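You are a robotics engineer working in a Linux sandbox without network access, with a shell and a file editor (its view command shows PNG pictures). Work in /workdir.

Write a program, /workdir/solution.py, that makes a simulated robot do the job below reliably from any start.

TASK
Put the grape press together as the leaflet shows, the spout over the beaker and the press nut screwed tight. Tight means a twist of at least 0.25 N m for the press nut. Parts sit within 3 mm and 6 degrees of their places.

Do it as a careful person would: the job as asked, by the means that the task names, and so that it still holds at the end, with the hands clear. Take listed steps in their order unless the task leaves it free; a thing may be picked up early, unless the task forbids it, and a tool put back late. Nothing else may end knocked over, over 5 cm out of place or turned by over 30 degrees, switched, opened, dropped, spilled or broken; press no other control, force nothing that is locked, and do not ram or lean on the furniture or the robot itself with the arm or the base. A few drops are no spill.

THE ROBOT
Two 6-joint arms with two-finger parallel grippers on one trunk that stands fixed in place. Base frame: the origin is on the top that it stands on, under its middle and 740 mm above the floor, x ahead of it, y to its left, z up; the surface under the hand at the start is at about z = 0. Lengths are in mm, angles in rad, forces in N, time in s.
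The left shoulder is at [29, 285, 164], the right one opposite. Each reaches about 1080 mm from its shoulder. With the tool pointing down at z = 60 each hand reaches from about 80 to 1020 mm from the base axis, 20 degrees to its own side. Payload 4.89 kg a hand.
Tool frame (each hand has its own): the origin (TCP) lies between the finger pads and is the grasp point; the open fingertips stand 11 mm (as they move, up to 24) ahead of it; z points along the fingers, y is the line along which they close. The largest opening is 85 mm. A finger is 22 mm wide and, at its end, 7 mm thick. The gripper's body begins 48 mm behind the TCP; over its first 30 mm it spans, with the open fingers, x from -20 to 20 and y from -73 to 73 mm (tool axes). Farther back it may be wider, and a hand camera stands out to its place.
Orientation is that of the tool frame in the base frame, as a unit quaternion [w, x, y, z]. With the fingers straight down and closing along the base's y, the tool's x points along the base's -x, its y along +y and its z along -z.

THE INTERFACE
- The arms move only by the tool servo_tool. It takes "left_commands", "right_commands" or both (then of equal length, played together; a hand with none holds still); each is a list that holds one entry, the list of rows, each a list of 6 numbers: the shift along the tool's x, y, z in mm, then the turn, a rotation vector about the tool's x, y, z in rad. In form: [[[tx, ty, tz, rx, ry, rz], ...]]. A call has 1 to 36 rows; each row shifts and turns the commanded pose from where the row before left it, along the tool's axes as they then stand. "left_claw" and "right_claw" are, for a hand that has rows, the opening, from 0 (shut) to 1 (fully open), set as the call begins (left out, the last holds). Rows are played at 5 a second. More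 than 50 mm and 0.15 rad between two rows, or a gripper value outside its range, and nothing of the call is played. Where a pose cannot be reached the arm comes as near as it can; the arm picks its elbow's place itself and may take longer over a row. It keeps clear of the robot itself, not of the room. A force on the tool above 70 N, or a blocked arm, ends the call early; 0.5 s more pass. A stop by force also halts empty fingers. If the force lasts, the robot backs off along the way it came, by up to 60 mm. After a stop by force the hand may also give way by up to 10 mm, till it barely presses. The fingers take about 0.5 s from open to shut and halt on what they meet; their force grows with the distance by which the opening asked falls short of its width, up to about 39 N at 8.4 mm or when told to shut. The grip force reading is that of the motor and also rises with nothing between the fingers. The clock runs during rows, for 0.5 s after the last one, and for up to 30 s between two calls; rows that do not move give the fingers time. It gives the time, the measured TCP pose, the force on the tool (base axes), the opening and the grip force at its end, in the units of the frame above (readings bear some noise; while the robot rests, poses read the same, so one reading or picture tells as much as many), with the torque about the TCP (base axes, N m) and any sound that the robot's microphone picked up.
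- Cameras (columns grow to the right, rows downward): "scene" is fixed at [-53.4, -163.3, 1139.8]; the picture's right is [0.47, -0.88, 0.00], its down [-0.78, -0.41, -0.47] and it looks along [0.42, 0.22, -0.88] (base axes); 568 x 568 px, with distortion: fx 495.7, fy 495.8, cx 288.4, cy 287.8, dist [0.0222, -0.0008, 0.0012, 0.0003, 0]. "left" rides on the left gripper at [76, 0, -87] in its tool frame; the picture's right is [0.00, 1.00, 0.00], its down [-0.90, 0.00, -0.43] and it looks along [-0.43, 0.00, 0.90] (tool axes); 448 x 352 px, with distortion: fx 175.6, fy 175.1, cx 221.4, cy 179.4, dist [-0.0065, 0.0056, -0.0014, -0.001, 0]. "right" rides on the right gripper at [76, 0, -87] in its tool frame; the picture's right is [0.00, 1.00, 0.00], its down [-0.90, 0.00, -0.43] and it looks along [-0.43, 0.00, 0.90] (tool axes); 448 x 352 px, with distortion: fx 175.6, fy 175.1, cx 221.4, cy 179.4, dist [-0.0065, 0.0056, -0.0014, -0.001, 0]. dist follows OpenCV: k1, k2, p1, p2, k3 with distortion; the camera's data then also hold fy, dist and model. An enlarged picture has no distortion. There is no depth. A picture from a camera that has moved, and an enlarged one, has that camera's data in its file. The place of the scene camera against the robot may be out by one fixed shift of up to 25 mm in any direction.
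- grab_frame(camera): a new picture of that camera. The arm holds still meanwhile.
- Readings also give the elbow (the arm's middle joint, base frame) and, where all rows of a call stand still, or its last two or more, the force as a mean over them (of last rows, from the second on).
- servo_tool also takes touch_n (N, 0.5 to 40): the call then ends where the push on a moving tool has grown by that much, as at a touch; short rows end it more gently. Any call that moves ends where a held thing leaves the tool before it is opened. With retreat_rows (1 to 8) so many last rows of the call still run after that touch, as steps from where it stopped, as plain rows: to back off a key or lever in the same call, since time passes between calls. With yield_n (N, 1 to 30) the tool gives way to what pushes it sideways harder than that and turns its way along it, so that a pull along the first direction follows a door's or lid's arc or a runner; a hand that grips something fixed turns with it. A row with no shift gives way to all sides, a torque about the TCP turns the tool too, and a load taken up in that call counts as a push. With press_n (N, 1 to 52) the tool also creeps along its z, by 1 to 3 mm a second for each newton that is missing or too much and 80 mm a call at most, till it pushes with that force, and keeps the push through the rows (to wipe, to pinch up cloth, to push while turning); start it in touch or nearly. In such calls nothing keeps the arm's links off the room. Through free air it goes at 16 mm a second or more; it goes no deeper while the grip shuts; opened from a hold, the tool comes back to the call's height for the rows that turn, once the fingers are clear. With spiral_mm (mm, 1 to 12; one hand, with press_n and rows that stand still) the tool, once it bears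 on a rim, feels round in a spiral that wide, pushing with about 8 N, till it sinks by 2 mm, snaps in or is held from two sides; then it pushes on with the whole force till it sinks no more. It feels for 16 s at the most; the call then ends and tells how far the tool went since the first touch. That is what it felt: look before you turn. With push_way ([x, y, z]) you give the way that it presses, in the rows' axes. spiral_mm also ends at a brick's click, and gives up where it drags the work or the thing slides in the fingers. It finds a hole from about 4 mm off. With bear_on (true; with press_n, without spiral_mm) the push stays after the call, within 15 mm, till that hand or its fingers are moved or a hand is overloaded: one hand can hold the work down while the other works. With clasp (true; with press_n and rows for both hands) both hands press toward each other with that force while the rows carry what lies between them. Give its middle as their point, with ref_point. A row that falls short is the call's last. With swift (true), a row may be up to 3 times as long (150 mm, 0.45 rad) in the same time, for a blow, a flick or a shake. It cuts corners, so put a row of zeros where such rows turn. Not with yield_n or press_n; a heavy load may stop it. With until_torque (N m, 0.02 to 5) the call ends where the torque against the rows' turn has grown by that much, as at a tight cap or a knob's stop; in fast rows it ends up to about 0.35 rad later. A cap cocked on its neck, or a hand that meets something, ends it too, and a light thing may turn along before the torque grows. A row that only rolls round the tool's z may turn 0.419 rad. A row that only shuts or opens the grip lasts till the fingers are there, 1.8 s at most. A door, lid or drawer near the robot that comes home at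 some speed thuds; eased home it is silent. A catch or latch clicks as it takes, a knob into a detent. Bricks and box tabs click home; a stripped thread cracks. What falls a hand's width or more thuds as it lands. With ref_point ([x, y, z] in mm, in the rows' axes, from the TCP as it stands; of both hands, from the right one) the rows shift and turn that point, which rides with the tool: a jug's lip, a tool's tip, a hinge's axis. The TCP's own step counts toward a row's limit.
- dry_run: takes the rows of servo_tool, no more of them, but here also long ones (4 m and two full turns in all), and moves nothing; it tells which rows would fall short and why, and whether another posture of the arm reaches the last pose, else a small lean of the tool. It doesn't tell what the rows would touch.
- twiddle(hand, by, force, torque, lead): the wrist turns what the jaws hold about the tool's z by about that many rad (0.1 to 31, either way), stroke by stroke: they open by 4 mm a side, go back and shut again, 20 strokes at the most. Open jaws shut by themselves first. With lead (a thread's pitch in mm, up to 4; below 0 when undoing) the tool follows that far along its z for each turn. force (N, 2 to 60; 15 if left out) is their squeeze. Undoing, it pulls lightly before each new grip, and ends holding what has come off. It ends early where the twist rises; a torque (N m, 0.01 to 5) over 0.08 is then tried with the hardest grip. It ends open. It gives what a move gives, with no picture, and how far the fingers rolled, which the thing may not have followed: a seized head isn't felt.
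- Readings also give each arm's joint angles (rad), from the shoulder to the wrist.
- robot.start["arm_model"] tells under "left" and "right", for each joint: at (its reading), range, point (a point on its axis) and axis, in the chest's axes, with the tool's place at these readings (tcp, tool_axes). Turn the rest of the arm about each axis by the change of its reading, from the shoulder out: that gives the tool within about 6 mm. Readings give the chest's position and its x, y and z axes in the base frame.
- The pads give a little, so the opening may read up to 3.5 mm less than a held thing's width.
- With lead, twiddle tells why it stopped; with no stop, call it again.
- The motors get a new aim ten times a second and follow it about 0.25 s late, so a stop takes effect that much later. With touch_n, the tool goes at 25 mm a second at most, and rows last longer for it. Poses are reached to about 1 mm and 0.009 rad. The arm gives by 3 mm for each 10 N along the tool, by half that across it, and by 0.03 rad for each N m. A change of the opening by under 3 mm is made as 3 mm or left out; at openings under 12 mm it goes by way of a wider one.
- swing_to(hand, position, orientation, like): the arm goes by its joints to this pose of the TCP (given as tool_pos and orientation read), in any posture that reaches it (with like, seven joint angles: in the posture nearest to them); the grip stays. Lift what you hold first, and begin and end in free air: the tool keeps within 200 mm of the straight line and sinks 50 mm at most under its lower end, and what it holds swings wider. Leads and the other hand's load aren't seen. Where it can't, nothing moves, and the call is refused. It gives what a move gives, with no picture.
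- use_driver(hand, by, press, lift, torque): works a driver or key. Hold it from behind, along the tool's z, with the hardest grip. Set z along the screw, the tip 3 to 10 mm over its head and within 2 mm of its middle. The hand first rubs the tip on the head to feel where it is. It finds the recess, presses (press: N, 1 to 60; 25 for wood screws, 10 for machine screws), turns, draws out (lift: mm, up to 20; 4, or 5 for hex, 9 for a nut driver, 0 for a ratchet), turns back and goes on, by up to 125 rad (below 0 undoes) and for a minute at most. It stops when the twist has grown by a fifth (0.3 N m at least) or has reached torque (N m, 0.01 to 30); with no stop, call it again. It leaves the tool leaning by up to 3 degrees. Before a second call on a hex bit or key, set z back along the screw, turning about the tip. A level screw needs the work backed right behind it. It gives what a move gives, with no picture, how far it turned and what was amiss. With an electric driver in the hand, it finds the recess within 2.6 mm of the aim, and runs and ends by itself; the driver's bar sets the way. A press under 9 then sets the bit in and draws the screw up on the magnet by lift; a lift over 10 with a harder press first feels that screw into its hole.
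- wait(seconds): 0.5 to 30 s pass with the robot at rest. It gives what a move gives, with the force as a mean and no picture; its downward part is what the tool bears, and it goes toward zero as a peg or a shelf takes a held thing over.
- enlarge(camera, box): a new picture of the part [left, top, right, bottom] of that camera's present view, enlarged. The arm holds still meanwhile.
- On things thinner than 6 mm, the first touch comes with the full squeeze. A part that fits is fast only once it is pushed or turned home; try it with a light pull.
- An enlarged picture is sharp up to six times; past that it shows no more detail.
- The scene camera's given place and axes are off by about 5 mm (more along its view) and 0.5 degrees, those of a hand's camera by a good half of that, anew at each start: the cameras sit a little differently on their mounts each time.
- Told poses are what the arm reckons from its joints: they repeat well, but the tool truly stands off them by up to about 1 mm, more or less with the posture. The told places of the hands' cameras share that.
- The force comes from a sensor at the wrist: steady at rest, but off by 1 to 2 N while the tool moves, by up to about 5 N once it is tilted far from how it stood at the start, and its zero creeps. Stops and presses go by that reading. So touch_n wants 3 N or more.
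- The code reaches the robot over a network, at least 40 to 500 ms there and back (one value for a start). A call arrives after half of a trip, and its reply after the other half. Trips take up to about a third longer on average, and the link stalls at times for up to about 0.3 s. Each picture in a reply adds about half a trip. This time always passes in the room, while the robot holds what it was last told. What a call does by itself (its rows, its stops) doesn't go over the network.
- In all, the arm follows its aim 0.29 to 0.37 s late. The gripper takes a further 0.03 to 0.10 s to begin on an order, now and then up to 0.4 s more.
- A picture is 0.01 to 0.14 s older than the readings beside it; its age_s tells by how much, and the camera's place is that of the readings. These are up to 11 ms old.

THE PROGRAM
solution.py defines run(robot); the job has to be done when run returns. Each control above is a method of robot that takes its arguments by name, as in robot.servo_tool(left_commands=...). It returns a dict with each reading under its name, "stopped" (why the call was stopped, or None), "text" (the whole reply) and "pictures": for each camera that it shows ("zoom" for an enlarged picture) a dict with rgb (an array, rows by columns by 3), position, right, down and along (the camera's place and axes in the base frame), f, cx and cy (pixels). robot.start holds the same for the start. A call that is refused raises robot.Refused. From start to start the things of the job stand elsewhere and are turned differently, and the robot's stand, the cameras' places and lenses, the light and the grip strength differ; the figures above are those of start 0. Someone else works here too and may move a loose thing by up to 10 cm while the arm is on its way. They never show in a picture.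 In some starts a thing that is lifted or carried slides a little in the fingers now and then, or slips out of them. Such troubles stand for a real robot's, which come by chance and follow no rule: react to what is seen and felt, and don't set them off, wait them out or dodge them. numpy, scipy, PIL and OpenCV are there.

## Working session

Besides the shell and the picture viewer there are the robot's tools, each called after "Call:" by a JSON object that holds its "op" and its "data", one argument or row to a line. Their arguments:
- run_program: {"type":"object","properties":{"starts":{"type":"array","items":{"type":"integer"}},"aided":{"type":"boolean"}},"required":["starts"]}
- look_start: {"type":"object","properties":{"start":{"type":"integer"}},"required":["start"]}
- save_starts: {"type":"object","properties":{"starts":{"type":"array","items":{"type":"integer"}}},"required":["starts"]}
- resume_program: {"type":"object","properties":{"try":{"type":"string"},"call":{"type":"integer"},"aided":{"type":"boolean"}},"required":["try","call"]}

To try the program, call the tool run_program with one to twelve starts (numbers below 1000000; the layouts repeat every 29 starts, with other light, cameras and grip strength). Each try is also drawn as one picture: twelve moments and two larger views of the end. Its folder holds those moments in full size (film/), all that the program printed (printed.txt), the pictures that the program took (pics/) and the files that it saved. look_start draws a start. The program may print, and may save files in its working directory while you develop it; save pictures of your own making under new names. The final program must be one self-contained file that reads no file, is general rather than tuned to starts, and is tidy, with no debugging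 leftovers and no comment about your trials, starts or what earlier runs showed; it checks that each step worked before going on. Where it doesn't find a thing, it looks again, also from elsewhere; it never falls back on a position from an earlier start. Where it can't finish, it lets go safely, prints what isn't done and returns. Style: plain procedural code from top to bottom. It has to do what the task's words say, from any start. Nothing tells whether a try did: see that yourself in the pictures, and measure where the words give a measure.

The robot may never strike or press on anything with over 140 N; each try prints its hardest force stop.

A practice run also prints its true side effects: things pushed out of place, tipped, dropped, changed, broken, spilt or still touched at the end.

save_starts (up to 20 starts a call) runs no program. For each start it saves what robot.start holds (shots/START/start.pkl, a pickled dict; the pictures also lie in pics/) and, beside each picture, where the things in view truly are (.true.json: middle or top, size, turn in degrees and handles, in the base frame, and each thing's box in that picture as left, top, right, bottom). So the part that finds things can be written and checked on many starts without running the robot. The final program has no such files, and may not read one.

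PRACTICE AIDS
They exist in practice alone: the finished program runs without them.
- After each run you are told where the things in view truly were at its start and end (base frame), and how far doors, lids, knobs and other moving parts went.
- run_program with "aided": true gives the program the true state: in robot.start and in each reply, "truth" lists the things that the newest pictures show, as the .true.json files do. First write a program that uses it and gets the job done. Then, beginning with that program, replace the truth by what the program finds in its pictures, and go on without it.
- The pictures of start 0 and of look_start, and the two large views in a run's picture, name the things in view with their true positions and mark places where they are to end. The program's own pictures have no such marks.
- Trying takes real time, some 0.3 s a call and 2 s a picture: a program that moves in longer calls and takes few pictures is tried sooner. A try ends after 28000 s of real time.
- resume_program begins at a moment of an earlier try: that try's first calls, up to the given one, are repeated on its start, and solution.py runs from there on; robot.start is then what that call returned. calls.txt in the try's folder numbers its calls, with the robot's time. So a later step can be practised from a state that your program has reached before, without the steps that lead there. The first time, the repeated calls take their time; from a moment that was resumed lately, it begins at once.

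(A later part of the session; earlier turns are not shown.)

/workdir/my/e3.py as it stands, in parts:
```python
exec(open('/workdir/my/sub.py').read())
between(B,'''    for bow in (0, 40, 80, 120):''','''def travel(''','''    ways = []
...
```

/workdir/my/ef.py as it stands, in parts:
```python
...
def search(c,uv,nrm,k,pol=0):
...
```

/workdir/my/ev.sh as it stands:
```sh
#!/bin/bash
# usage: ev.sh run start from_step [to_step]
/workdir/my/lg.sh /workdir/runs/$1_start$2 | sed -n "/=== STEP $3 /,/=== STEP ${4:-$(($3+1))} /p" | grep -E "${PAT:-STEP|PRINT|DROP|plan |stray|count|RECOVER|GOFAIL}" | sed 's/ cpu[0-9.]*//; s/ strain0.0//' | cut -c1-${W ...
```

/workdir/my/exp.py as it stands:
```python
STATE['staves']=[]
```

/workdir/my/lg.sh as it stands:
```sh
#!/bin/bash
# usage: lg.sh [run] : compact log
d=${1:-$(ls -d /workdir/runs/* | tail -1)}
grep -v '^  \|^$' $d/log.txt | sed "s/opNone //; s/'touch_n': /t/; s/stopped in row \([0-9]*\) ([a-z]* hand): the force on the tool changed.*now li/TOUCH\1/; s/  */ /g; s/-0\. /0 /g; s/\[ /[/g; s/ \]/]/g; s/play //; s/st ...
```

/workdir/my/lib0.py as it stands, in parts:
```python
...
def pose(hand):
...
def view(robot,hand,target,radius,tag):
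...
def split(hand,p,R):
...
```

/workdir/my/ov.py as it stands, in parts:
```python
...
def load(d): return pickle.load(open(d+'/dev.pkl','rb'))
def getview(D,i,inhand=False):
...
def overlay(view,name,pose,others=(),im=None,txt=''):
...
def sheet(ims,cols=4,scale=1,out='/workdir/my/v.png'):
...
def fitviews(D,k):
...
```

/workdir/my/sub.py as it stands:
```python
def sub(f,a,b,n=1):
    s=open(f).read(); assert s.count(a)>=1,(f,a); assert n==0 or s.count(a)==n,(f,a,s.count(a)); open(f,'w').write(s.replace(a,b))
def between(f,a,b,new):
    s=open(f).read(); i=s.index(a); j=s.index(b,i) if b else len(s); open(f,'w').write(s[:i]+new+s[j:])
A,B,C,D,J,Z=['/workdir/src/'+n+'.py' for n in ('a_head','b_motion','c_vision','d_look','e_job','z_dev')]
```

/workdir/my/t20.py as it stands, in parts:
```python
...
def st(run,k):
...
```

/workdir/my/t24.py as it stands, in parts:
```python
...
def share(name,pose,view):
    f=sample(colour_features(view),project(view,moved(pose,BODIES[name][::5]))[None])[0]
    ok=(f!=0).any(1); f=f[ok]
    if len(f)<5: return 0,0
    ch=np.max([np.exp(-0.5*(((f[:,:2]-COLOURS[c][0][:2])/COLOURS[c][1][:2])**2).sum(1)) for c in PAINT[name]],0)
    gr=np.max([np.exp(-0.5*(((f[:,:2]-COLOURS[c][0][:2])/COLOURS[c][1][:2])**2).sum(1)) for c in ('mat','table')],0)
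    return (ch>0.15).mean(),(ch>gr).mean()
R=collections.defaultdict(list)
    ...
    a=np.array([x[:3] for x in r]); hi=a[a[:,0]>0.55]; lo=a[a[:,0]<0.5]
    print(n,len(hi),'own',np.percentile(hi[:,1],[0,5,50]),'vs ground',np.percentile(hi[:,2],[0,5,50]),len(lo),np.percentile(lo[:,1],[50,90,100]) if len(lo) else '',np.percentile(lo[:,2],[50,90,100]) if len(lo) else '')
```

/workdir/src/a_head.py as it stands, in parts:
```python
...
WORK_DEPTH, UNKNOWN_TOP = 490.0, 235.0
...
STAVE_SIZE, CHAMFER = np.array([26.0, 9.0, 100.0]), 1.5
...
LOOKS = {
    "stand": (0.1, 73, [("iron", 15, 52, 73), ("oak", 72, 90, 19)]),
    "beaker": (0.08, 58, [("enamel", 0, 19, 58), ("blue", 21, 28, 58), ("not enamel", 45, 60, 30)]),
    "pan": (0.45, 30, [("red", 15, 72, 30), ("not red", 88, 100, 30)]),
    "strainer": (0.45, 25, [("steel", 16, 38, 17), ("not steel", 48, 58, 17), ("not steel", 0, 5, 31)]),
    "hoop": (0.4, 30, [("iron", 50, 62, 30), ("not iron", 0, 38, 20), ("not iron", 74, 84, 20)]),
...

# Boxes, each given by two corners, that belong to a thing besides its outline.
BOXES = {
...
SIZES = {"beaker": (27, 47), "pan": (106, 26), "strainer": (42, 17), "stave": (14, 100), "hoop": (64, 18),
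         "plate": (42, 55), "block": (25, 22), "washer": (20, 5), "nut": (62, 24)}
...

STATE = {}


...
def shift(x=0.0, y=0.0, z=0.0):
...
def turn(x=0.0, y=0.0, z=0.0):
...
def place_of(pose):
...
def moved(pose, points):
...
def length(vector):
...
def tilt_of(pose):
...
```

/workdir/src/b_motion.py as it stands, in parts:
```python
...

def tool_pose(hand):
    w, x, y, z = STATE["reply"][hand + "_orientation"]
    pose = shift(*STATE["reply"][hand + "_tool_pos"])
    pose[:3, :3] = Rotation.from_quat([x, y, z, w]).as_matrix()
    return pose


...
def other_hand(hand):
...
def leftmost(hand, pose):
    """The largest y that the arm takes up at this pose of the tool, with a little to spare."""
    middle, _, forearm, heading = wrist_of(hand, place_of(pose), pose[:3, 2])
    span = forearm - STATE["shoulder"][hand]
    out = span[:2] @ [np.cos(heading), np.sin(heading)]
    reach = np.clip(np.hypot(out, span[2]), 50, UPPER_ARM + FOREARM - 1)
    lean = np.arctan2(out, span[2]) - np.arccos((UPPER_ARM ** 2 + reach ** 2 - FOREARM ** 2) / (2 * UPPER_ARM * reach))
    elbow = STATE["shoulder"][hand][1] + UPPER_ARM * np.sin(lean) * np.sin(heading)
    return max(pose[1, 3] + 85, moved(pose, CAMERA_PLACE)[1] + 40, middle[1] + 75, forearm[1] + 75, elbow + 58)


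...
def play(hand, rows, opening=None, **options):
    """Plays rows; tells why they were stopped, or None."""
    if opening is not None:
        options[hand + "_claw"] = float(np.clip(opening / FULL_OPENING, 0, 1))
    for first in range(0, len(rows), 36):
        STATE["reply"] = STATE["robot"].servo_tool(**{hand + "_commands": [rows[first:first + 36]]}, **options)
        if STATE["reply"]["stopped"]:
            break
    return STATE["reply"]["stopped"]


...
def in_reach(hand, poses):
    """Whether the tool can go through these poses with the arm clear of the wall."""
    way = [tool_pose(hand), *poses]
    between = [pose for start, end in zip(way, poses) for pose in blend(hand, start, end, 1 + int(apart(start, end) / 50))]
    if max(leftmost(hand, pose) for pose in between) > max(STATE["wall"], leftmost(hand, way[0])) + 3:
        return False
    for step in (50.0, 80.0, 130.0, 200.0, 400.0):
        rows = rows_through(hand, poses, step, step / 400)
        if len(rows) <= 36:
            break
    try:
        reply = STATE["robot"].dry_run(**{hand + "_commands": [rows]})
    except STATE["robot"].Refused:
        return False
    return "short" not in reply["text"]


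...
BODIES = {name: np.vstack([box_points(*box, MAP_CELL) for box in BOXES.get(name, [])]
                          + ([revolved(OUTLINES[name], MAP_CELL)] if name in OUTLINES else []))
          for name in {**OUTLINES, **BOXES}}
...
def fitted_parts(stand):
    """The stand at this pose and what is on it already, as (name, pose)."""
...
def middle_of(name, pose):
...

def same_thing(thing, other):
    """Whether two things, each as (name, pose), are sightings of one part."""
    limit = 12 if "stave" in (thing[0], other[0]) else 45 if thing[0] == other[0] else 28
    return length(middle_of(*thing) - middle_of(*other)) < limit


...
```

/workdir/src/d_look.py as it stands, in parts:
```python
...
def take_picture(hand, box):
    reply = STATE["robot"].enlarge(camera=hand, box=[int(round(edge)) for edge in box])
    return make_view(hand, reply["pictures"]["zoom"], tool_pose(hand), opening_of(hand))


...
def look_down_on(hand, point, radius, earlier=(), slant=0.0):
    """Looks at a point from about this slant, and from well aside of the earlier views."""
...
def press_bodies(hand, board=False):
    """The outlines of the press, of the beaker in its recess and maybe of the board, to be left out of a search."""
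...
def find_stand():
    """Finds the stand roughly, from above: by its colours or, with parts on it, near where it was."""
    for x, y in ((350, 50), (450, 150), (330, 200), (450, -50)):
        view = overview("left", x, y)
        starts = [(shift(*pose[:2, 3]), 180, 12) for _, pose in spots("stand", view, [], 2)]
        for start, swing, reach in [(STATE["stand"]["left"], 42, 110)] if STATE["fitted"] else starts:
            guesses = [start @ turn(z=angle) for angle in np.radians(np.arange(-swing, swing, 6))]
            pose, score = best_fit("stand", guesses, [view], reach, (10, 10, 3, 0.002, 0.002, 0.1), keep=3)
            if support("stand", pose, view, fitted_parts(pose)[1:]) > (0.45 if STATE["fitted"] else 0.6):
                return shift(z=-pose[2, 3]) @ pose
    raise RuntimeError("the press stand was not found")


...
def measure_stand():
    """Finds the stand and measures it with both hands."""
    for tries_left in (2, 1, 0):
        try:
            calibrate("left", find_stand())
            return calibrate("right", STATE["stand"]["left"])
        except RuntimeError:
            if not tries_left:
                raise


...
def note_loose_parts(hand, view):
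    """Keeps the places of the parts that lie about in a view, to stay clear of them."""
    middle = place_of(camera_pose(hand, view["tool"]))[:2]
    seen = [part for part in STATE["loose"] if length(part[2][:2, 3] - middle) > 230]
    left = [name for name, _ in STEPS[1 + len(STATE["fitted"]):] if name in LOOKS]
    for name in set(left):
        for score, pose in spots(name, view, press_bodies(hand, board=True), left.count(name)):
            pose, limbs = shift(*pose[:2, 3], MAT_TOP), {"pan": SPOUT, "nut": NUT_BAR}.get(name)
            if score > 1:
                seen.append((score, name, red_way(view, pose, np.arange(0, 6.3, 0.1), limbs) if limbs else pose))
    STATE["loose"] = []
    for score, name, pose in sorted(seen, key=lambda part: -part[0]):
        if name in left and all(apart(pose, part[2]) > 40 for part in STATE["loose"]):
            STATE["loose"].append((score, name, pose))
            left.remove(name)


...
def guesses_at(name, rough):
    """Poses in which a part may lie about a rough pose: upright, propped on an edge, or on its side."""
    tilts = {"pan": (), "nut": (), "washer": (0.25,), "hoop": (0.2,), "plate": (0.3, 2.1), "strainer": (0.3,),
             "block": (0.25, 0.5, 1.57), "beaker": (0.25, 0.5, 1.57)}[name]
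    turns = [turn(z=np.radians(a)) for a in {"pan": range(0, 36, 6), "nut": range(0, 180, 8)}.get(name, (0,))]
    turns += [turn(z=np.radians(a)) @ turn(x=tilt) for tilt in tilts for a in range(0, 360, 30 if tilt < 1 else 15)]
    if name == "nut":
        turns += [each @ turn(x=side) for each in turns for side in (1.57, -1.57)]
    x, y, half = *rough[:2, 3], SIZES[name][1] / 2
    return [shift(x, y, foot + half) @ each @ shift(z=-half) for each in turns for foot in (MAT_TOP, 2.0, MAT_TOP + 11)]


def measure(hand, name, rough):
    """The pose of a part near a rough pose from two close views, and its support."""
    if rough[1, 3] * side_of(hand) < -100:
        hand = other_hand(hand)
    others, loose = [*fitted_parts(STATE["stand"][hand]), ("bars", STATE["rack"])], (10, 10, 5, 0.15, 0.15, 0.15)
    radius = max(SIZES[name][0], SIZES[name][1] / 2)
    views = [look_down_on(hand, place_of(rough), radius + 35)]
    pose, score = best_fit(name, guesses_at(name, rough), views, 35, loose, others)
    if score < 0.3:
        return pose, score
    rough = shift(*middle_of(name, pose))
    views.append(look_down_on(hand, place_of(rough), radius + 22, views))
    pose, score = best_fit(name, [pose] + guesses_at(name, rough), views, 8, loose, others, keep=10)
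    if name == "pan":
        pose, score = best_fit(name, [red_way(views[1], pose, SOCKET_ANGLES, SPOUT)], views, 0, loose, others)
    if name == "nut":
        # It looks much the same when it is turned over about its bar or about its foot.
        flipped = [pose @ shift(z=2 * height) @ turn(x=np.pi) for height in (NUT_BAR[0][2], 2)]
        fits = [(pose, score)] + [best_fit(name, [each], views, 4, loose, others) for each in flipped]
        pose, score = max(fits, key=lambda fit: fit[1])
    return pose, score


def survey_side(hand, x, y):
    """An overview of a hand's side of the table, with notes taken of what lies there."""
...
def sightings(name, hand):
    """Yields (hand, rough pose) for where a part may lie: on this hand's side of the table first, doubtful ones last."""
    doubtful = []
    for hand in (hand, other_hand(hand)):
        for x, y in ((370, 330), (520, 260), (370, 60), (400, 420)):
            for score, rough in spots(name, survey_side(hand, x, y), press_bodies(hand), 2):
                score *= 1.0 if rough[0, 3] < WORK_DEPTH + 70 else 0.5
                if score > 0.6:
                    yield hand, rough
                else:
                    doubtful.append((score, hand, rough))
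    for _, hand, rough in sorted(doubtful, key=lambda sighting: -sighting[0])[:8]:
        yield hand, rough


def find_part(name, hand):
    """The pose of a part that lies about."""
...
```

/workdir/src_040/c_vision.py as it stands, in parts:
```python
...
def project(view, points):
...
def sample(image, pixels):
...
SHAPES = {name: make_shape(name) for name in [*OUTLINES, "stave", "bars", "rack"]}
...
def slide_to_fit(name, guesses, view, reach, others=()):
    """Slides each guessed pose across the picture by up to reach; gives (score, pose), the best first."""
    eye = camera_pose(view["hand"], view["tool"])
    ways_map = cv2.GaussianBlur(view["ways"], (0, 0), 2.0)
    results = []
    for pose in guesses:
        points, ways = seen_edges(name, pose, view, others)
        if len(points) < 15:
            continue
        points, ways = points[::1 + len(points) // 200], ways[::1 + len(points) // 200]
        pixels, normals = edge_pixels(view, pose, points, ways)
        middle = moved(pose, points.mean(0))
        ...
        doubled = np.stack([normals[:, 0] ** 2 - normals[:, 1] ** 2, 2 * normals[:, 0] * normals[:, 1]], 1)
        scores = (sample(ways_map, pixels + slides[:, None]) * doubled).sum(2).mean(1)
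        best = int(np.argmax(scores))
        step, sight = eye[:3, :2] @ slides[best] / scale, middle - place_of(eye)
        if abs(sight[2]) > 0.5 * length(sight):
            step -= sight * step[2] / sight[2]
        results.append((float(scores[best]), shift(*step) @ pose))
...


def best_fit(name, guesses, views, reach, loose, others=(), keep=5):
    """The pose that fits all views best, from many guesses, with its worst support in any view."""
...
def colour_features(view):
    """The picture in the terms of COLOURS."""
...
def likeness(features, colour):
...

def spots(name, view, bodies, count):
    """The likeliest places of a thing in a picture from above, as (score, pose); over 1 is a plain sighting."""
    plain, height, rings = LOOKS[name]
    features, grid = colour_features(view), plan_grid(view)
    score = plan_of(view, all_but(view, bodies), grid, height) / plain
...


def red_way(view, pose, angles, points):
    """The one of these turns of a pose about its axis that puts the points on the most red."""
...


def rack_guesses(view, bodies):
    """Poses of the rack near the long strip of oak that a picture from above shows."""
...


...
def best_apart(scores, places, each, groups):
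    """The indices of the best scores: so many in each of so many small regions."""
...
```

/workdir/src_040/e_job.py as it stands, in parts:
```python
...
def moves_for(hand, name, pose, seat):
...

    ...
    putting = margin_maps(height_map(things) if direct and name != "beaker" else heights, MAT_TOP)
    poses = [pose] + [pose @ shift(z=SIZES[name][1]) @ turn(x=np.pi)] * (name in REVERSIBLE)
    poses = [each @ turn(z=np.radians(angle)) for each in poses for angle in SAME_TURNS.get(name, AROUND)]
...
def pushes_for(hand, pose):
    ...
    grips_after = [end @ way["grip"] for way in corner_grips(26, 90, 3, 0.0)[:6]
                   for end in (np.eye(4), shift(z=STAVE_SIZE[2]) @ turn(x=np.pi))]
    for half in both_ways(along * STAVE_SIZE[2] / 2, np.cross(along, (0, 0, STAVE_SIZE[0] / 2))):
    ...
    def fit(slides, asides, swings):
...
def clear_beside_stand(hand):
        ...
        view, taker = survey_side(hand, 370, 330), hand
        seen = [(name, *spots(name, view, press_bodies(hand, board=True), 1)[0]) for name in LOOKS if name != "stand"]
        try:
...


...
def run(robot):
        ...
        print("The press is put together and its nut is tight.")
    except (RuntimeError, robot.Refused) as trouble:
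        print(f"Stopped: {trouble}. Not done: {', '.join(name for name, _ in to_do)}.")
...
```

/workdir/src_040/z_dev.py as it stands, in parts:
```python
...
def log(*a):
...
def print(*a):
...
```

```bash
cd /workdir && for x in "039 60 3" "036 30 3" "036 50 3" "039 59 18" "039 84 18"; do PAT='fit#.* (strainer|washer) v|plan |PRINT|DROP' W=130 my/ev.sh $x | head -12; echo; done; python3 my/mv.py 039 4 0.8 60:32 59:145,147 84:123
```

```text
[172 t329] fit#31 strainer v[51] s0.97 [359. -138.6 13.4] tilt0.2 d[1.9 -0.8 -0.6] rv[-0.1 0.1 0]
[175 t333] fit#32 strainer v[51, 52] s0.35 [358.8 -138.4 12.7] tilt0.5 d[-0.1 0.2 -0.6] rv[0.3 0.3 0.7]
[180 t341] fit#33 strainer v[54] s0.95 [357.8 -137.8 13.6] tilt0.2 d[-0.8 2. -0.4] rv[0.1 0.1 0]
[183 t345] fit#34 strainer v[54, 55] s0.91 [357.9 -137.7 13.] tilt0.1 d[0.1 0.1 -0.6] rv[-0.1 -0.1 -0.7]
[185 t345] plan right strainer c3.0 dry2 at[348.8 -132.3 42.5] z[0.6 -0.3 -0.8] roll1.3 put[379.3 78. 112.] z[0.5 0.4 -0.8] roll0.
[188 t361] fit#35 strainer v[56] s0.86 [358.3 -138.3 13.9] tilt0.1 d[0.7 -0.3 0.9] rv[0. 0. 0.]
[214 t407] fit#38 strainer v[58, 60] s0.76 [386.2 85.2 83.9] tilt0.3 d[0.8 0 1.4] rv[-0.2 -0.3 2.1]

[207 t326] fit#35 strainer v[58] s0.96 [364.9 -130. 13.4] tilt0.3 d[0.2 1.7 -0.6] rv[-0.2 0.2 0.]
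[210 t329] fit#36 strainer v[58, 59] s0.86 [364.9 -129.8 14.2] tilt0.1 d[0. 0.2 0.8] rv[0.2 -0.1 -25.1]
[212 t329] plan right strainer c2.9 dry2 at[354.6 -128. 43.7] z[0.6 -0.1 -0.8] roll0.8 put[382.8 62.6 112.1] z[0.5 0.5 -0.8] roll-
[215 t335] fit#37 strainer v[60] s0.05 [364.1 -124.8 14.1] tilt0.2 d[-1.7 4.8 -0.1] rv[0.1 0.1 0]
[215 t335] PRINT strainer: the strainer is no longer where it was
[224 t346] fit#39 strainer v[61, 63] s0.14 [384.2 68.1 90.6] tilt1.7 d[6. 1.9 8.] rv[-0.2 1.7 0.]
[229 t353] fit#40 strainer v[65] s0.96 [322.8 -155.4 13.6] tilt0.3 d[2. 2.1 -0.4] rv[0.2 0.2 0.]
[232 t357] fit#41 strainer v[65, 66] s0.38 [322.8 -155.5 13.5] tilt0.4 d[0. -0.1 -0.1] rv[0.1 0.1 2.9]
[237 t365] fit#42 strainer v[68] s0.92 [322.4 -157.7 13.6] tilt0.2 d[-0.8 0 -0.4] rv[0.1 0.2 0]
[240 t369] fit#43 strainer v[68, 69] s0.85 [322.5 -157.6 14.8] tilt0.1 d[0.1 0.1 1.2] rv[0. -0.1 -4.6]
[242 t369] plan right strainer c2.9 dry2 at[313.9 -151.7 44.3] z[0.5 -0.4 -0.8] roll1.5 put[380.1 67.3 112.] z[0.6 0.2 -0.8] roll0
[245 t375] fit#44 strainer v[70] s0.87 [322.9 -157.8 14.1] tilt0.2 d[0.5 0. -0.7] rv[0.1 0 0]

[133 t213] fit#20 strainer v[42] s0.96 [345.6 -125. 14.1] tilt0.2 d[1.2 1.4 0.1] rv[0 0.2 0]
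[136 t217] fit#21 strainer v[42, 43] s0.40 [345.6 -125. 13.6] tilt1.2 d[0 0 -0.4] rv[1.2 0.2 -1.3]
[141 t225] fit#22 strainer v[45] s0.96 [344.9 -126.2 14.5] tilt0.6 d[0.2 -1.4 0.5] rv[-0.5 0.2 0]
[144 t229] fit#23 strainer v[45, 46] s0.75 [344.9 -126. 16.8] tilt0.3 d[0.1 0.2 2.3] rv[0.4 -0.2 -31.5]
[146 t229] plan right strainer c2.9 dry2 at[334.8 -122.9 46.3] z[0.6 -0.2 -0.8] roll1.0 put[399.5 63.5 112.] z[0.5 0.4 -0.8] roll0
[149 t235] fit#24 strainer v[47] s0.87 [345.7 -125.3 14.3] tilt0.2 d[0.5 0.9 -2.5] rv[0.3 0.3 0]
[173 t276] fit#27 strainer v[49, 51] s0.84 [406.9 69.8 83.8] tilt0.2 d[0.6 0.6 1.3] rv[-0.1 0.1 0.6]

[819 t1439] fit#144 washer v[200] s0.97 [243.2 303.7 21.4] tilt1.3 d[0.7 0.1 7.4] rv[-1.1 0.7 -0.5]
[822 t1443] fit#145 washer v[200, 201] s0.39 [243. 303.9 23.5] tilt6.3 d[-0.2 0.1 2.1] rv[6.3 2.2 88.2]
[829 t1453] fit#146 washer v[204] s0.98 [243.4 303.7 21.3] tilt1.2 d[-1.1 -0.5 7.3] rv[0.4 1.1 31.7]
[832 t1457] fit#147 washer v[204, 205] s0.41 [243.2 303.8 21.3] tilt6.5 d[-0.1 0.2 0] rv[4.7 2.8 -3.3]
[837 t1465] fit#148 washer v[207] s0.97 [243.7 304.1 20.9] tilt0.2 d[2.1 -0.3 6.9] rv[0.2 0.1 -2.9]
[840 t1468] fit#149 washer v[207, 208] s0.73 [243.9 304. 22.7] tilt1.8 d[0.2 -0.1 1.8] rv[1.1 1.1 0.4]
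[842 t1468] plan left washer c1.8 dry2 at[246.2 302.9 46.5] z[-0.3 0.1 -0.9] roll0.2 strain0.1 put[391.5 69.3 222.8] z[-0.3 0.1 -1
[845 t1484] fit#150 washer v[209] s0.85 [243.8 303.6 22.5] tilt1.4 d[0 -0.5 -0.2] rv[-0.2 -0.4 0]
[870 t1517] fit#154 washer v[212, 214] s0.81 [390.1 70.6 199.6] tilt0.4 d[-0.2 -0.4 0.6] rv[0.3 -0.3 0]

[671 t1287] fit#122 washer v[159] s0.99 [250.2 310.5 21.6] tilt0.9 d[0.7 0.3 7.6] rv[0.7 0.9 120.]
[674 t1291] fit#123 washer v[159, 160] s0.50 [250.3 310.6 22.] tilt2.4 d[0 -0.1 0.5] rv[-3.6 -0.7 -117.9]
[681 t1303] fit#124 washer v[163] s0.99 [249.3 310.1 22.] tilt1.4 d[0.7 -0.8 8.] rv[1.6 0.3 120.3]
[684 t1307] fit#125 washer v[163, 164] s0.87 [249.4 310.1 23.6] tilt0.8 d[0 -0.1 1.5] rv[-1. 0.2 -1.5]
[686 t1307] plan left washer c1.9 dry2 at[251.2 309.3 47.4] z[-0.3 0.1 -1.] roll0.2 strain0.1 put[391.7 69.4 222.9] z[-0.3 0.1 -1.
[689 t1324] fit#126 washer v[165] s0.89 [250.5 310.4 22.4] tilt0.7 d[1. 0.6 -1.2] rv[-0.1 -0.1 0]
[695 t1334] PRINT washer: the left hand was stopped in row 5 (left hand): the held thing left the tool; the commanded pose is now 
[706 t1348] fit#128 washer v[166, 168] s0.27 [389.9 69.9 203.6] tilt1.6 d[0.2 0.4 4.6] rv[0.2 1.5 0]
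[711 t1354] fit#129 washer v[170] s0.99 [250.6 311. 21.6] tilt1.0 d[1.9 -0.1 7.6] rv[-0.1 1. 0.]
[714 t1358] fit#130 washer v[170, 171] s0.74 [250.7 311. 23.8] tilt2.7 d[0.1 0. 2.2] rv[-0.8 -3.5 -28.4]
[716 t1358] plan left washer c2.0 dry2 at[256. 313.5 45.7] z[-0.5 -0.2 -0.9] roll-0.1 put[394.6 65.8 220.8] z[-0.4 0.4 -0.9] roll0
[719 t1374] fit#131 washer v[172] s0.93 [250.5 311.2 22.2] tilt2.8 d[-0.2 0.3 -1.6] rv[0. -0.2 0.]
```

View /workdir/my/v.png

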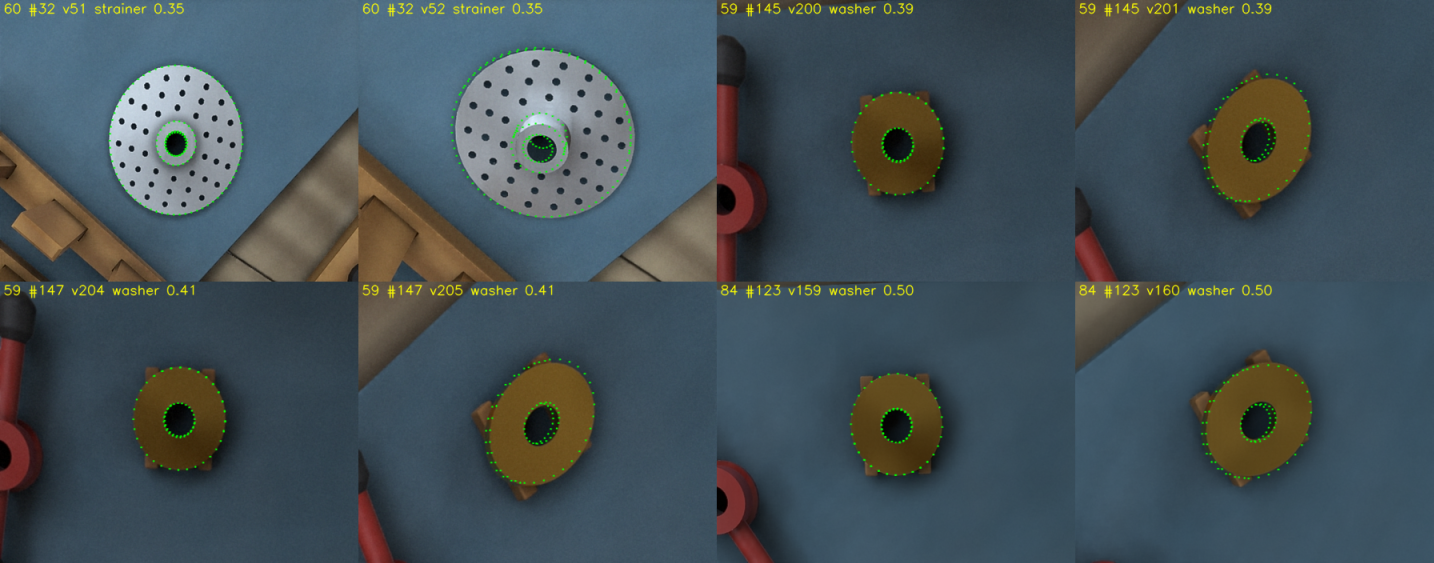

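```bash
cd /workdir && python3 - <<'E'
s=open('my/t24.py').read()
s=s.replace("return (ch>0.15).mean(),(ch>gr).mean()","return (likeness(f,'mat')+likeness(f,'table')).mean(),(ch>gr).mean()").replace("np.percentile(hi[:,1],[0,5,50])","np.percentile(hi[:,1],[50,95,100])").replace("np.percentile(lo[:,1],[50,90,100])","np.percentile(lo[:,1],[0,25,50,75])")
open('my/t24.py','w').write(s)
E
python3 my/t24.py; python3 - <<'E'
import pickle
R=pickle.load(open('/workdir/my/share.pkl','rb'))
print([(round(x[0],2),round(float(x[1]),2)) for x in sorted(R['beaker']) if 0.25<x[0]<0.66])
E
```

```text
nut 71 own [0.2  0.23 0.24] vs ground [0.67 0.68 0.72] 50 [0.17 0.23 0.27 0.27] [0.66 0.69 0.74]
beaker 40 own [0.03 0.05 0.05] vs ground [0.94 0.94 0.98] 41 [0.02 0.38 0.5  0.8 ] [0.39 0.82 0.94]
pan 76 own [0.   0.01 0.01] vs ground [0.98 0.99 1.  ] 0  
strainer 36 own [0.03 0.05 0.06] vs ground [0.86 0.87 0.91] 3 [0.04 0.05 0.05 0.05] [0.92 0.93 0.93]
hoop 22 own [0.05 0.06 0.07] vs ground [0.86 0.86 0.89] 3 [0.29 0.36 0.43 0.44] [0.3  0.3  0.31]
plate 27 own [0.12 0.14 0.14] vs ground [0.73 0.76 0.81] 0  
block 39 own [0.02 0.04 0.04] vs ground [0.8  0.81 0.85] 0  
washer 21 own [0.02 0.04 0.06] vs ground [0.76 0.84 0.87] 3 [0.02 0.03 0.04 0.04] [0.9  0.91 0.91]
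[(0.25, 0.48), (0.26, 0.8), (0.27, 0.02), (0.28, 0.48), (0.28, 0.48), (0.3, 0.49), (0.3, 0.58), (0.33, 0.8), (0.33, 0.56), (0.36, 0.3), (0.38, 0.02), (0.39, 0.83), (0.43, 0.83), (0.6, 0.02), (0.65, 0.02)]
```

```bash
cd /workdir && grep -E "fit#[0-9]+ (block|plate|beaker|strainer|hoop|washer|pan) v\[[0-9]+, [0-9]+\] s0\.[5-9].* tilt([4-9][0-9]|1[0-9][0-9])\." runs/03*/log.txt | sed 's/  */ /g' | cut -c1-130; cat > my/e4.py <<'E'
exec(open('/workdir/my/sub.py').read())
sub(A,'''# Boxes, each given''','''# The same for the parts that look quite different once they have fallen on their side.
FALLEN_LOOKS = {
    "beaker": (0.3, 40, [("steel", 0, 18, 45), ("not steel", 34, 44, 30)]),
    "plate": (0.35, 40, [("birch", 0, 16, 45), ("not birch", 50, 60, 30)]),
    "block": (0.4, 40, [("walnut", 0, 10, 45), ("not walnut", 36, 46, 30)]),
}

# Boxes, each given''')
sub(C,'''def spots(name, view, bodies, count):
    """The likeliest places of a thing in a picture from above, as (score, pose); over 1 is a plain sighting."""
    plain, height, rings = LOOKS[name]
''','''def spots(looks, view, bodies, count):
    """The likeliest places of a thing with these looks in a picture from above, as (score, pose); over 1 is plain."""
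    plain, height, rings = looks
''')
sub(C,'''def red_way(''','''def is_bare(name, pose, view):
    """Whether a picture shows mostly mat or table where a part at this pose would be."""
    features = sample(colour_features(view), project(view, moved(pose, BODIES[name][::5]))[None])
    return (likeness(features, "mat") + likeness(features, "table")).mean() > 0.35


def red_way(''')
sub(D,'spots("stand", view','spots(LOOKS["stand"], view')
sub(D,'in spots(name, view, press_bodies(hand, board=True), left','in spots(LOOKS[name], view, press_bodies(hand, board=True), left')
sub(J,'*spots(name, view,','*spots(LOOKS[name], view,')
sub(D,'''            for score, rough in spots(name, survey_side(hand, x, y), press_bodies(hand), 2):
''','''            view = survey_side(hand, x, y)
            for score, rough in [spot for looks in (LOOKS, FALLEN_LOOKS) if name in looks
                                 for spot in spots(looks[name], view, press_bodies(hand), 2)]:
''')
sub(D,'''    if score < 0.3:
        return pose, score
    rough =''','''    if score < 0.3 or is_bare(name, pose, views[0]):
        return pose, 0.0
    rough =''')
sub(D,'''        pose, score = max(fits, key=lambda fit: fit[1])
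    return pose, score


def survey_side''','''        pose, score = max(fits, key=lambda fit: fit[1])
    return pose, 0.0 if is_bare(name, pose, views[1]) else score


def survey_side''')
E
python3 my/e4.py; cat > my/t25.py <<'E'
exec(open('/workdir/my/t20.py').read().rsplit("if __name__",1)[0])
D=st('039_start70',1)
for i in (23,30,31,32,33,34,39,44):
    V=getview(D,i)
    print(i,{n:[(round(s,2),*p[:2,3].round().astype(int).tolist()) for s,p in spots(FALLEN_LOOKS[n],V,press_bodies(V['hand']),2)] for n in FALLEN_LOOKS})
E
python3 my/t25.py
```

```text
runs/039_start70/log.txt:[430 t709] fit#96 beaker v[143, 144] s0.60 [495.5 204.4 26.7] tilt89.3 d[ 7.6 -22. 2.1] rv[-0.1 0.5 3.2]
23 {'beaker': [(2.19, 566, 148), (1.99, 568, 532)], 'plate': [(0.97, 222, 72), (0.95, 222, 112)], 'block': [(1.02, 574, 286), (0.89, 576, 184)]}
30 {'beaker': [(2.24, 565, 147), (2.24, 493, 181)], 'plate': [(0.99, 221, 71), (0.95, 223, 111)], 'block': [(1.02, 577, 287), (1.0, 575, 183)]}
31 {'beaker': [(2.5, 498, 181), (1.75, 562, 149)], 'plate': [(1.59, 296, 27), (1.01, 298, 139)], 'block': [(0.83, 572, 185), (0.81, 574, 279)]}
32 {'beaker': [(2.36, 492, 189), (2.32, 566, 143)], 'plate': [(1.08, 300, 17), (0.88, 230, 17)], 'block': [(1.09, 576, 285), (0.94, 576, 189)]}
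33 {'beaker': [(2.01, 493, 181), (1.76, 593, 133)], 'plate': [(0.86, 283, 151), (0.63, 227, 171)], 'block': [(0.87, 573, 285), (0.83, 573, 179)]}
34 {'beaker': [(1.38, 329, -161), (1.19, 307, -127)], 'plate': [(1.38, 299, -343), (1.23, 339, -351)], 'block': [(2.04, 197, -349), (1.79, 259, -265)]}
39 {'beaker': [(1.63, 695, 105), (1.3, 351, -155)], 'plate': [(1.43, 347, -361), (1.4, 303, -341)], 'block': [(0.44, 477, -11), (0.36, 437, -155)]}
44 {'beaker': [(2.38, 492, 183), (2.3, 564, 137)], 'plate': [(1.66, 336, -351), (1.43, 296, -339)], 'block': [(1.22, 240, -251), (1.2, 578, 285)]}
```

```bash
cd /workdir && cat > my/e5.py <<'E'
exec(open('/workdir/my/sub.py').read())
between(D,'''def sightings(name, hand):''','''def find_part(''','''def likely_places(name, view):
    """Where a view suggests that a part lies, as (score, pose): upright, or on its side near where it was lost."""
    bodies = press_bodies(view["hand"])
    fallen = spots(FALLEN_LOOKS[name], view, bodies, 5) if name in FALLEN_LOOKS else []
    fallen = [(score * np.exp(-length(pose[:2, 3] - STATE["released"][:2]) / 120), pose) for score, pose in fallen]
    places = spots(LOOKS[name], view, bodies, 2) + sorted(fallen, key=lambda place: -place[0])[:2]
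    return [(score if pose[0, 3] < WORK_DEPTH + 70 else score / 2, pose) for score, pose in places]


def sightings(name, hand):
    """Yields (hand, rough pose) for where a part may lie: on this hand's side first, the doubtful ones last."""
    doubtful = []
    for hand in (hand, other_hand(hand)):
        for x, y in ((370, 330), (520, 260), (370, 60), (400, 420)):
            for score, rough in likely_places(name, survey_side(hand, x, y)):
                if score > 0.6:
                    yield hand, rough
                else:
                    doubtful.append((score, hand, rough))
    scores, places = np.array([each[0] for each in doubtful]), np.array([place_of(each[2]) for each in doubtful])
    for index in best_apart(scores, places, 1, 8):
        yield doubtful[index][1:]


''')
E
python3 my/e5.py; cat >> my/t25.py <<'E'
STATE['released']=np.array([498.,237,225])
for i in (30,31,32,33,34):
    V=getview(D,i); print(i,[(round(s,2),*p[:2,3].round().astype(int).tolist()) for s,p in likely_places('beaker',V)])
others=[*fitted_parts(STATE["stand"]['left']), ("bars", STATE["rack"])]; loose=(10, 10, 5, 0.15, 0.15, 0.15)
ims=[]
for i in (64,66,87,104,108,143):
    V=getview(D,i); p,s=best_fit('beaker',guesses_at('beaker',shift(493,181,40)),[V],35,loose,others); print(i,round(s,2),middle_of('beaker',p),p[:3,2],is_bare('beaker',p,V)); ims.append(overlay(V,'beaker',p,others))
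sheet(ims,6,0.55)
E
python3 my/t25.py | tail -11
```

```text
30 [(0.5, 267, 469), (0.45, 253, 431), (np.float64(1.4), 493, 181), (np.float64(0.51), 565, 237)]
31 [(0.24, 492, 185), (0.18, 534, 255), (np.float64(1.56), 498, 181), (np.float64(0.85), 556, 239)]
32 [(0.45, 324, -135), (0.42, 478, 195), (np.float64(1.58), 492, 189), (np.float64(0.46), 566, 237)]
33 [(0.59, 265, 451), (0.5, 263, 491), (np.float64(1.26), 493, 181), (np.float64(0.36), 595, 225)]
34 [(0.83, 329, -123), (0.75, 343, -161), (np.float64(0.04), 307, -127), (np.float64(0.04), 329, -161)]
64 0.55 [488.87 204.18  25.68] [-0.06  1.    0.06] False
66 0.52 [498.7  204.42  19.19] [-0.06  0.99  0.08] False
87 0.65 [490.41 184.    48.22] [-0.16 -0.99  0.  ] False
104 0.56 [493.23 204.45  23.23] [-0.05  1.    0.05] False
108 0.59 [491.38 202.58  39.96] [-0.06  1.    0.08] False
143 0.67 [490.06 184.4   50.66] [-0.16 -0.99 -0.01] False
```

View /workdir/my/v.png

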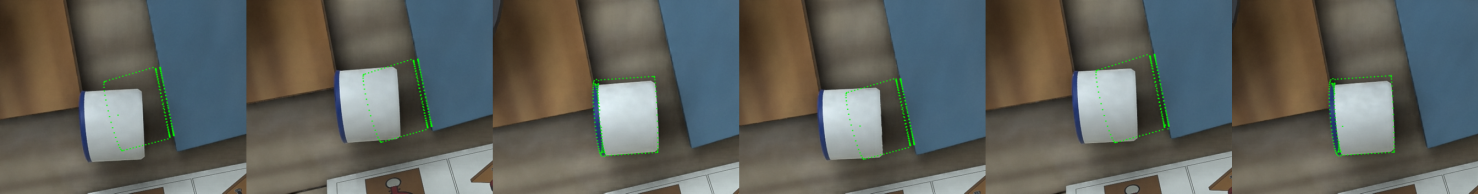

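```bash
cd /workdir && cat > my/e6.py <<'E'
exec(open('/workdir/my/sub.py').read())
between(C,'''def is_bare(''','''def rack_guesses(''','''def with_cover(view):
    """The view, with a map of where it shows something else than mat or table."""
    features = colour_features(view)
    return {**view, "cover": 1 - np.maximum(likeness(features, "mat"), likeness(features, "table"))}


def best_in_colour(view, poses, colour, points):
    """The one of these poses that puts the points on the most of a colour."""
    alike = likeness(colour_features(view), colour)
    return max(poses, key=lambda pose: sample(alike, project(view, moved(pose, points))[None]).mean())


def red_way(view, pose, angles, points):
    return best_in_colour(view, [pose @ turn(z=angle) for angle in angles], "red", points)


''')
sub(C,'''.sum(2).mean(1)
        best = int(np.argmax(scores))''','''.sum(2).mean(1)
        if "cover" in view:
            body = project(view, moved(pose, BODIES[name][::len(BODIES[name]) // 47]))
            scores *= sample(view["cover"], body + slides[:, None]).mean((1, 2)) ** 3
        best = int(np.argmax(scores))''')
sub(D,'''    views = [look_down_on(hand, place_of(rough), radius + 35)]''','''    views = [with_cover(look_down_on(hand, place_of(rough), radius + 35))]''')
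sub(D,'''    if score < 0.3 or is_bare(name, pose, views[0]):
        return pose, 0.0
''','''    if score < 0.3:
        return pose, score
''')
sub(D,"return pose, 0.0 if is_bare(name, pose, views[1]) else score","return pose, score")
sub(D,'''    if name == "nut":
        # It looks''','''    if name == "beaker" and tilt_of(pose) > 1:
        pose = best_in_colour(views[0], [pose, end_for_end(name, pose)], "blue", SHAPES[name]["tubes"][0][0])
        pose, score = best_fit(name, [pose], views, 4, loose, others)
    if name == "nut":
        # It looks''')
sub(B,'''def same_thing(''','''def end_for_end(name, pose):
    return pose @ shift(z=SIZES[name][1]) @ turn(x=np.pi)


def same_thing(''')
sub(J,"[pose @ shift(z=SIZES[name][1]) @ turn(x=np.pi)] *","[end_for_end(name, pose)] *")
sub(J,"for end in (np.eye(4), shift(z=STAVE_SIZE[2]) @ turn(x=np.pi))]",'for end in (np.eye(4), end_for_end("stave", np.eye(4)))]')
E
python3 my/e6.py; sed -i "s/V=getview(D,i); p,s=best_fit/V=with_cover(getview(D,i)); p,s=best_fit/; s/,is_bare('beaker',p,V)//" my/t25.py; python3 my/t25.py | tail -6; cat > my/t26.py <<'E'
exec(open('/workdir/my/t20.py').read().rsplit("if __name__",1)[0])
import os
n=0;bad=0;t0=time.time()
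for d in sorted(glob.glob('runs/03[59]_*')):
    if not os.path.exists(d+'/state_1.pkl'): continue
    D=st(d[5:],1); seen=set()
    for k,F in enumerate(D['fits']):
        name=F['name']
        if name in LOOKS and name!='stand' and not F['inhand'] and len(F['views'])==1 and len(F['others'])>1 and F['score']>0.7 and (name,tuple((F['pose'][:2,3]/20).round())) not in seen:
            seen.add((name,tuple((F['pose'][:2,3]/20).round())))
            F,vs=fitviews(D,k); rough=shift(*middle_of(name,F['guess']))
            p,s=best_fit(name,guesses_at(name,rough),[with_cover(vs[0])],35,(10, 10, 5, 0.15, 0.15, 0.15),F['others']); n+=1
            if abs(s-F['score'])>0.08: print(d,k,name,round(F['score'],2),round(s,2),middle_of(name,p)-middle_of(name,F['pose']))
print(n,time.time()-t0)
E
python3 my/t26.py
```

```text
64 0.66 [494.53 184.72  48.63] [-0.16 -0.99  0.02]
66 0.63 [495.08 184.16  51.9 ] [-0.15 -0.99  0.01]
87 0.68 [491.99 181.81  27.86] [-0.15 -0.99  0.  ]
104 0.61 [492.32 182.48  26.  ] [ 0.15  0.99 -0.  ]
108 0.66 [491.11 184.28  50.72] [-0.16 -0.99 -0.01]
143 0.67 [490.16 183.98  49.42] [-0.17 -0.99  0.01]
runs/035_start16 45 pan 0.7 0.49 [-15.56  12.48 -70.46]
runs/035_start30 55 pan 0.77 0.44 [-17.17  15.92 -73.51]
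runs/035_start31 18 pan 0.71 0.79 [ 0.04 -0.05 -0.01]
runs/035_start31 36 pan 0.71 0.39 [  1.22  19.01 -57.52]
runs/035_start32 35 pan 0.71 0.35 [ -3.01  21.33 -47.02]
runs/035_start33 59 pan 0.7 0.39 [ 27.9    5.78 -73.9 ]
runs/035_start35 37 pan 0.71 0.45 [-16.65  15.23 -77.37]
runs/035_start36 40 pan 0.72 0.53 [-14.    13.63 -71.56]
runs/035_start37 36 pan 0.71 0.36 [  1.57  19.71 -58.13]
runs/039_start45 74 pan 0.73 0.45 [ 14.47   2.3  -68.89]
runs/039_start57 46 pan 0.74 0.42 [ 22.88 -22.01 -63.64]
runs/039_start59 44 pan 0.7 0.52 [-13.97  14.68 -73.02]
runs/039_start59 87 pan 0.71 0.49 [-14.37   9.46 -67.43]
runs/039_start60 48 pan 0.74 0.48 [-17.01  17.77 -75.41]
runs/039_start63 87 pan 0.73 0.44 [ 16.23  17.21 -70.4 ]
runs/039_start65 3 beaker 0.92 0.84 [-0.61 -0.7  -8.45]
runs/039_start65 53 pan 0.72 0.46 [ 19.05   2.93 -72.94]
runs/039_start70 144 pan 0.72 0.47 [-15.69  14.44 -70.8 ]
runs/039_start76 72 pan 0.75 0.38 [-14.08  26.65 -42.89]
runs/039_start79 48 pan 0.71 0.51 [-11.63  14.04 -69.58]
runs/039_start82 29 pan 0.71 0.43 [ 13.14  37.58 -39.77]
runs/039_start84 58 pan 0.71 0.44 [-14.51  34.28 -38.25]
runs/039_start85 47 pan 0.74 0.45 [ 18.66   3.   -57.63]
runs/039_start85 53 pan 0.76 0.48 [ 13.29  13.11 -57.24]
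220 377.93143606185913
```

View /workdir/my/v.png

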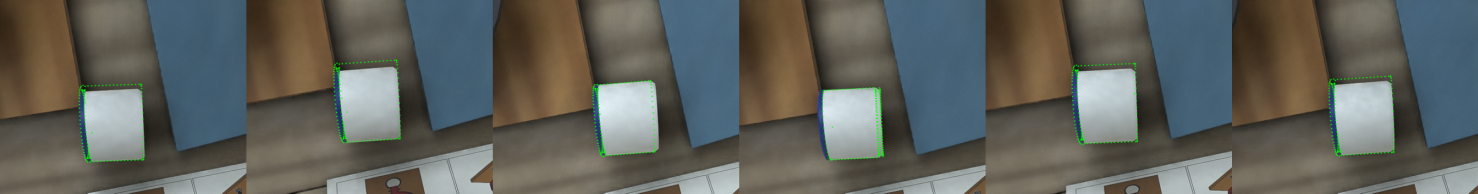

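```bash
cd /workdir && python3 - <<'E'
import re,glob,numpy as np,pickle
n=0
for d in sorted(glob.glob('runs/03[0-9]_*')):
    try: L=open(d+'/log.txt').read().split('\n'); S=pickle.load(open(d+'/state_2.pkl','rb'))['stand']['left'][:2,3]
    except Exception: continue
    n+=1; out=[]; step=None; plan=None
    for i,l in enumerate(L):
        if 'STEP' in l: step=l.split()[5]
        if '] plan ' in l: plan=np.array([float(x) for x in re.search(r' at\[(.*?)\]',l)[1].split()])
        if '] play ' in l and 'left the tool' in l:
            p=np.array([float(x) for x in re.search(r'-> \[(.*?)\]',l)[1].split()])
            out.append(f"{step[:4]} {np.linalg.norm(p[:2]-plan[:2]):.0f}/{np.linalg.norm(p[:2]-S):.0f} z{p[2]:.0f}")
        if 'PRINT' in l and ('slid' in l or 'not seen in' in l or 'would not go' in l or 'no longer' in l or 'met some' in l or 'missed' in l or 'moved' in l): out.append(l.split('PRINT ')[1][:4]+':'+' '.join(l.split()[-4:-1]))
    print(d[5:8],d[14:],'|',', '.join(out[:7]))
print(n)
E
```

```text
030 34 | pan::seen in the, pan 293/70 z242Traceback (most recent call last):
  File "<stdin>", line 9, in <module>
TypeError: 'NoneType' object is not subscriptable
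```

```bash
cd /workdir && cat > my/slips.py <<'E'
import re,glob,sys,numpy as np,pickle
n=0
for d in sorted(glob.glob('runs/'+sys.argv[1]+'_*')):
    try: L=open(d+'/log.txt').read().split('\n'); S=pickle.load(open(d+'/state_2.pkl','rb'))['stand']['left'][:2,3]
    except Exception: continue
    n+=1; out=[]; step=None; plan=None
    for i,l in enumerate(L):
        if 'STEP' in l: step=l.split()[5]
        if '] plan ' in l: plan=np.array([float(x) for x in re.search(r' at ?\[(.*?)\]',l)[1].split()])
        if '] play ' in l and 'left the tool' in l:
            p=np.array([float(x) for x in re.search(r'-> \[(.*?)\]',l)[1].split()])
            out.append(f"{step[:4]} {np.linalg.norm(p[:2]-plan[:2]):.0f}/{np.linalg.norm(p[:2]-S):.0f} z{p[2]:.0f}")
        if 'PRINT' in l and ('slid' in l or 'not seen in' in l or 'would not go' in l or 'no longer' in l or 'met some' in l or 'missed' in l or 'moved' in l): out.append(l.split('PRINT ')[1][:4]+':'+' '.join(l.split()[-4:-1]))
    if out: print(d[5:8],d[14:],'|',', '.join(out[:7]))
print(n)
E
python3 my/slips.py '03[1-9]'
```

```text
031 34 | stra:the stand has, stra:the stand has, stra:the stand has, stra:the stand has, stra:the stand has, stra:the stand hasTraceback (most recent call last):
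  File "/workdir/my/slips.py", line 9, in <module>
    if '] plan ' in l: plan=np.array([float(x) for x in re.search(r' at ?\[(.*?)\]',l)[1].split()])
                                                        ~~~~~~~~~~~~~~~~~~~~~~~~~~~~~~^^^
TypeError: 'NoneType' object is not subscriptable
```

```bash
cd /workdir && sed -i "s/if '\] plan ' in l:/if '] plan ' in l and re.search(r' at ?\\\\[',l):/" my/slips.py; python3 my/slips.py '03[3-9]'
```

```text
033 100 | stav 167/102 z327, stav:fingers missed the, stav 4/304 z237, stav 7/296 z225
033 34 | nut::longer where it
033 68 | pan 0/408 z280, stav 2/364 z274, bloc:longer where it
033 75 | stra 0/201 z137, nut 1/181 z136
033 80 | bloc:longer where it
033 83 | stav 264/151 z307
033 86 | stav:would not go, stav 70/370 z283
035 16 | stav:something beside the, stav:fingers missed the, stav:something beside the, stav:fingers missed the, stav:something beside the, stav:something beside the, stav:something beside the
035 30 | pan::longer where it, pan::slid in the, stav:seen in the, stav:would not go, stav:seen in the, stav:fingers missed the
035 32 | beak:seen in the
035 33 | stra 1/225 z138, stra 1/219 z138, nut 1/165 z136
035 36 | stav:something beside the
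035 37 | stra:longer where it
036 16 | stra 0/202 z138, stav 210/207 z177
036 30 | beak 2/183 z277, pan 2/385 z271, stra:longer where it, stav:fingers missed the
036 41 | stav:fingers missed the, stav:fingers missed the, stav:fingers missed the, stav:longer where it, stav:something beside the
036 47 | beak 1/182 z174, stav 92/155 z270, stav 0/246 z152
036 50 | stav:fingers missed the
036 53 | stav:longer where it
036 56 | pan 1/287 z71, stav 4/271 z212
039 45 | beak:longer where it, stav 50/236 z176
039 57 | stav 130/132 z302
039 59 | beak:longer where it
039 63 | beak 9/186 z298, beak:something beside the, pan::longer where it
039 65 | plat 0/332 z191
039 70 | beak:something beside the
039 82 | plat:longer where it, plat 0/282 z106, plat 1/281 z106
039 84 | wash 1/277 z71
42
```

```bash
cd /workdir && cat > my/e7.py <<'E'
exec(open('/workdir/my/sub.py').read())
sub(B,"elbow + 58)","elbow + 72)")
sub(A,'''STATE = {}
''','''# What a step may run into: a failed check, or a picture that cannot be worked on.
TROUBLES = (RuntimeError, ValueError, cv2.error)

STATE = {}
''')
sub(B,'''def tool_pose(hand):''','''def call(control, **arguments):
    """Uses one of the robot's controls; a refusal counts as a trouble."""
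    try:
        return getattr(STATE["robot"], control)(**arguments)
    except STATE["robot"].Refused as refusal:
        raise RuntimeError(f"{control} was refused: {refusal}") from refusal


def tool_pose(hand):''')
sub(B,'STATE["robot"].servo_tool(**{hand','call("servo_tool", **{hand')
sub(B,'''        reply = STATE["robot"].dry_run(**{hand + "_commands": [rows]})
    except STATE["robot"].Refused:
        return False
    return "short" not in reply["text"]
''','''        return "short" not in call("dry_run", **{hand + "_commands": [rows]})["text"]
    except RuntimeError:
        return False
''')
sub(D,'STATE["robot"].enlarge(camera=hand','call("enlarge", camera=hand')
for f in (D,J):
    sub(f,"except RuntimeError","except TROUBLES",0)
sub(J,"except (RuntimeError, robot.Refused)","except TROUBLES",2)
E
python3 my/e7.py; grep -h "wall" runs/03*/log.txt /dev/null | awk '{print $4}' | sort | uniq -c | tr '\n' ' '; for d in runs/03[3-9]_*; do w=$(grep -h " wall " $d/log.txt | awk '{print $4}'); s=${d##*start}; echo "$((s%29)):${w%.*}"; done | sort -n | uniq | tr '\n' ' '; DROPS='{"beaker":0.7,"nut":0.6,"plate":0.6,"block":0.4,"hoop":0.4,"washer":0.4,"strainer":0.4,"pan":0.15,"stave":0.04}' SEED=2 python3 build.py dev 99; cp -r src src_041
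```

```text
      1 579.0       5 583.0       3 631.0       1 671.0       3 675.0      19 679.0      12 683.0       1 687.0       1 691.0       7 731.0       1 739.0 1:675 1:679 2:679 2:683 3:683 4:679 5:583 6:739 7:679 8:683 9:631 10:683 11:731 12:679 13:683 15:683 16:679 17:731 18:679 19:683 21: 21:671 21:675 22:683 24:687 24:691 25:579 26:679 27:675 27:679 28:731 
```

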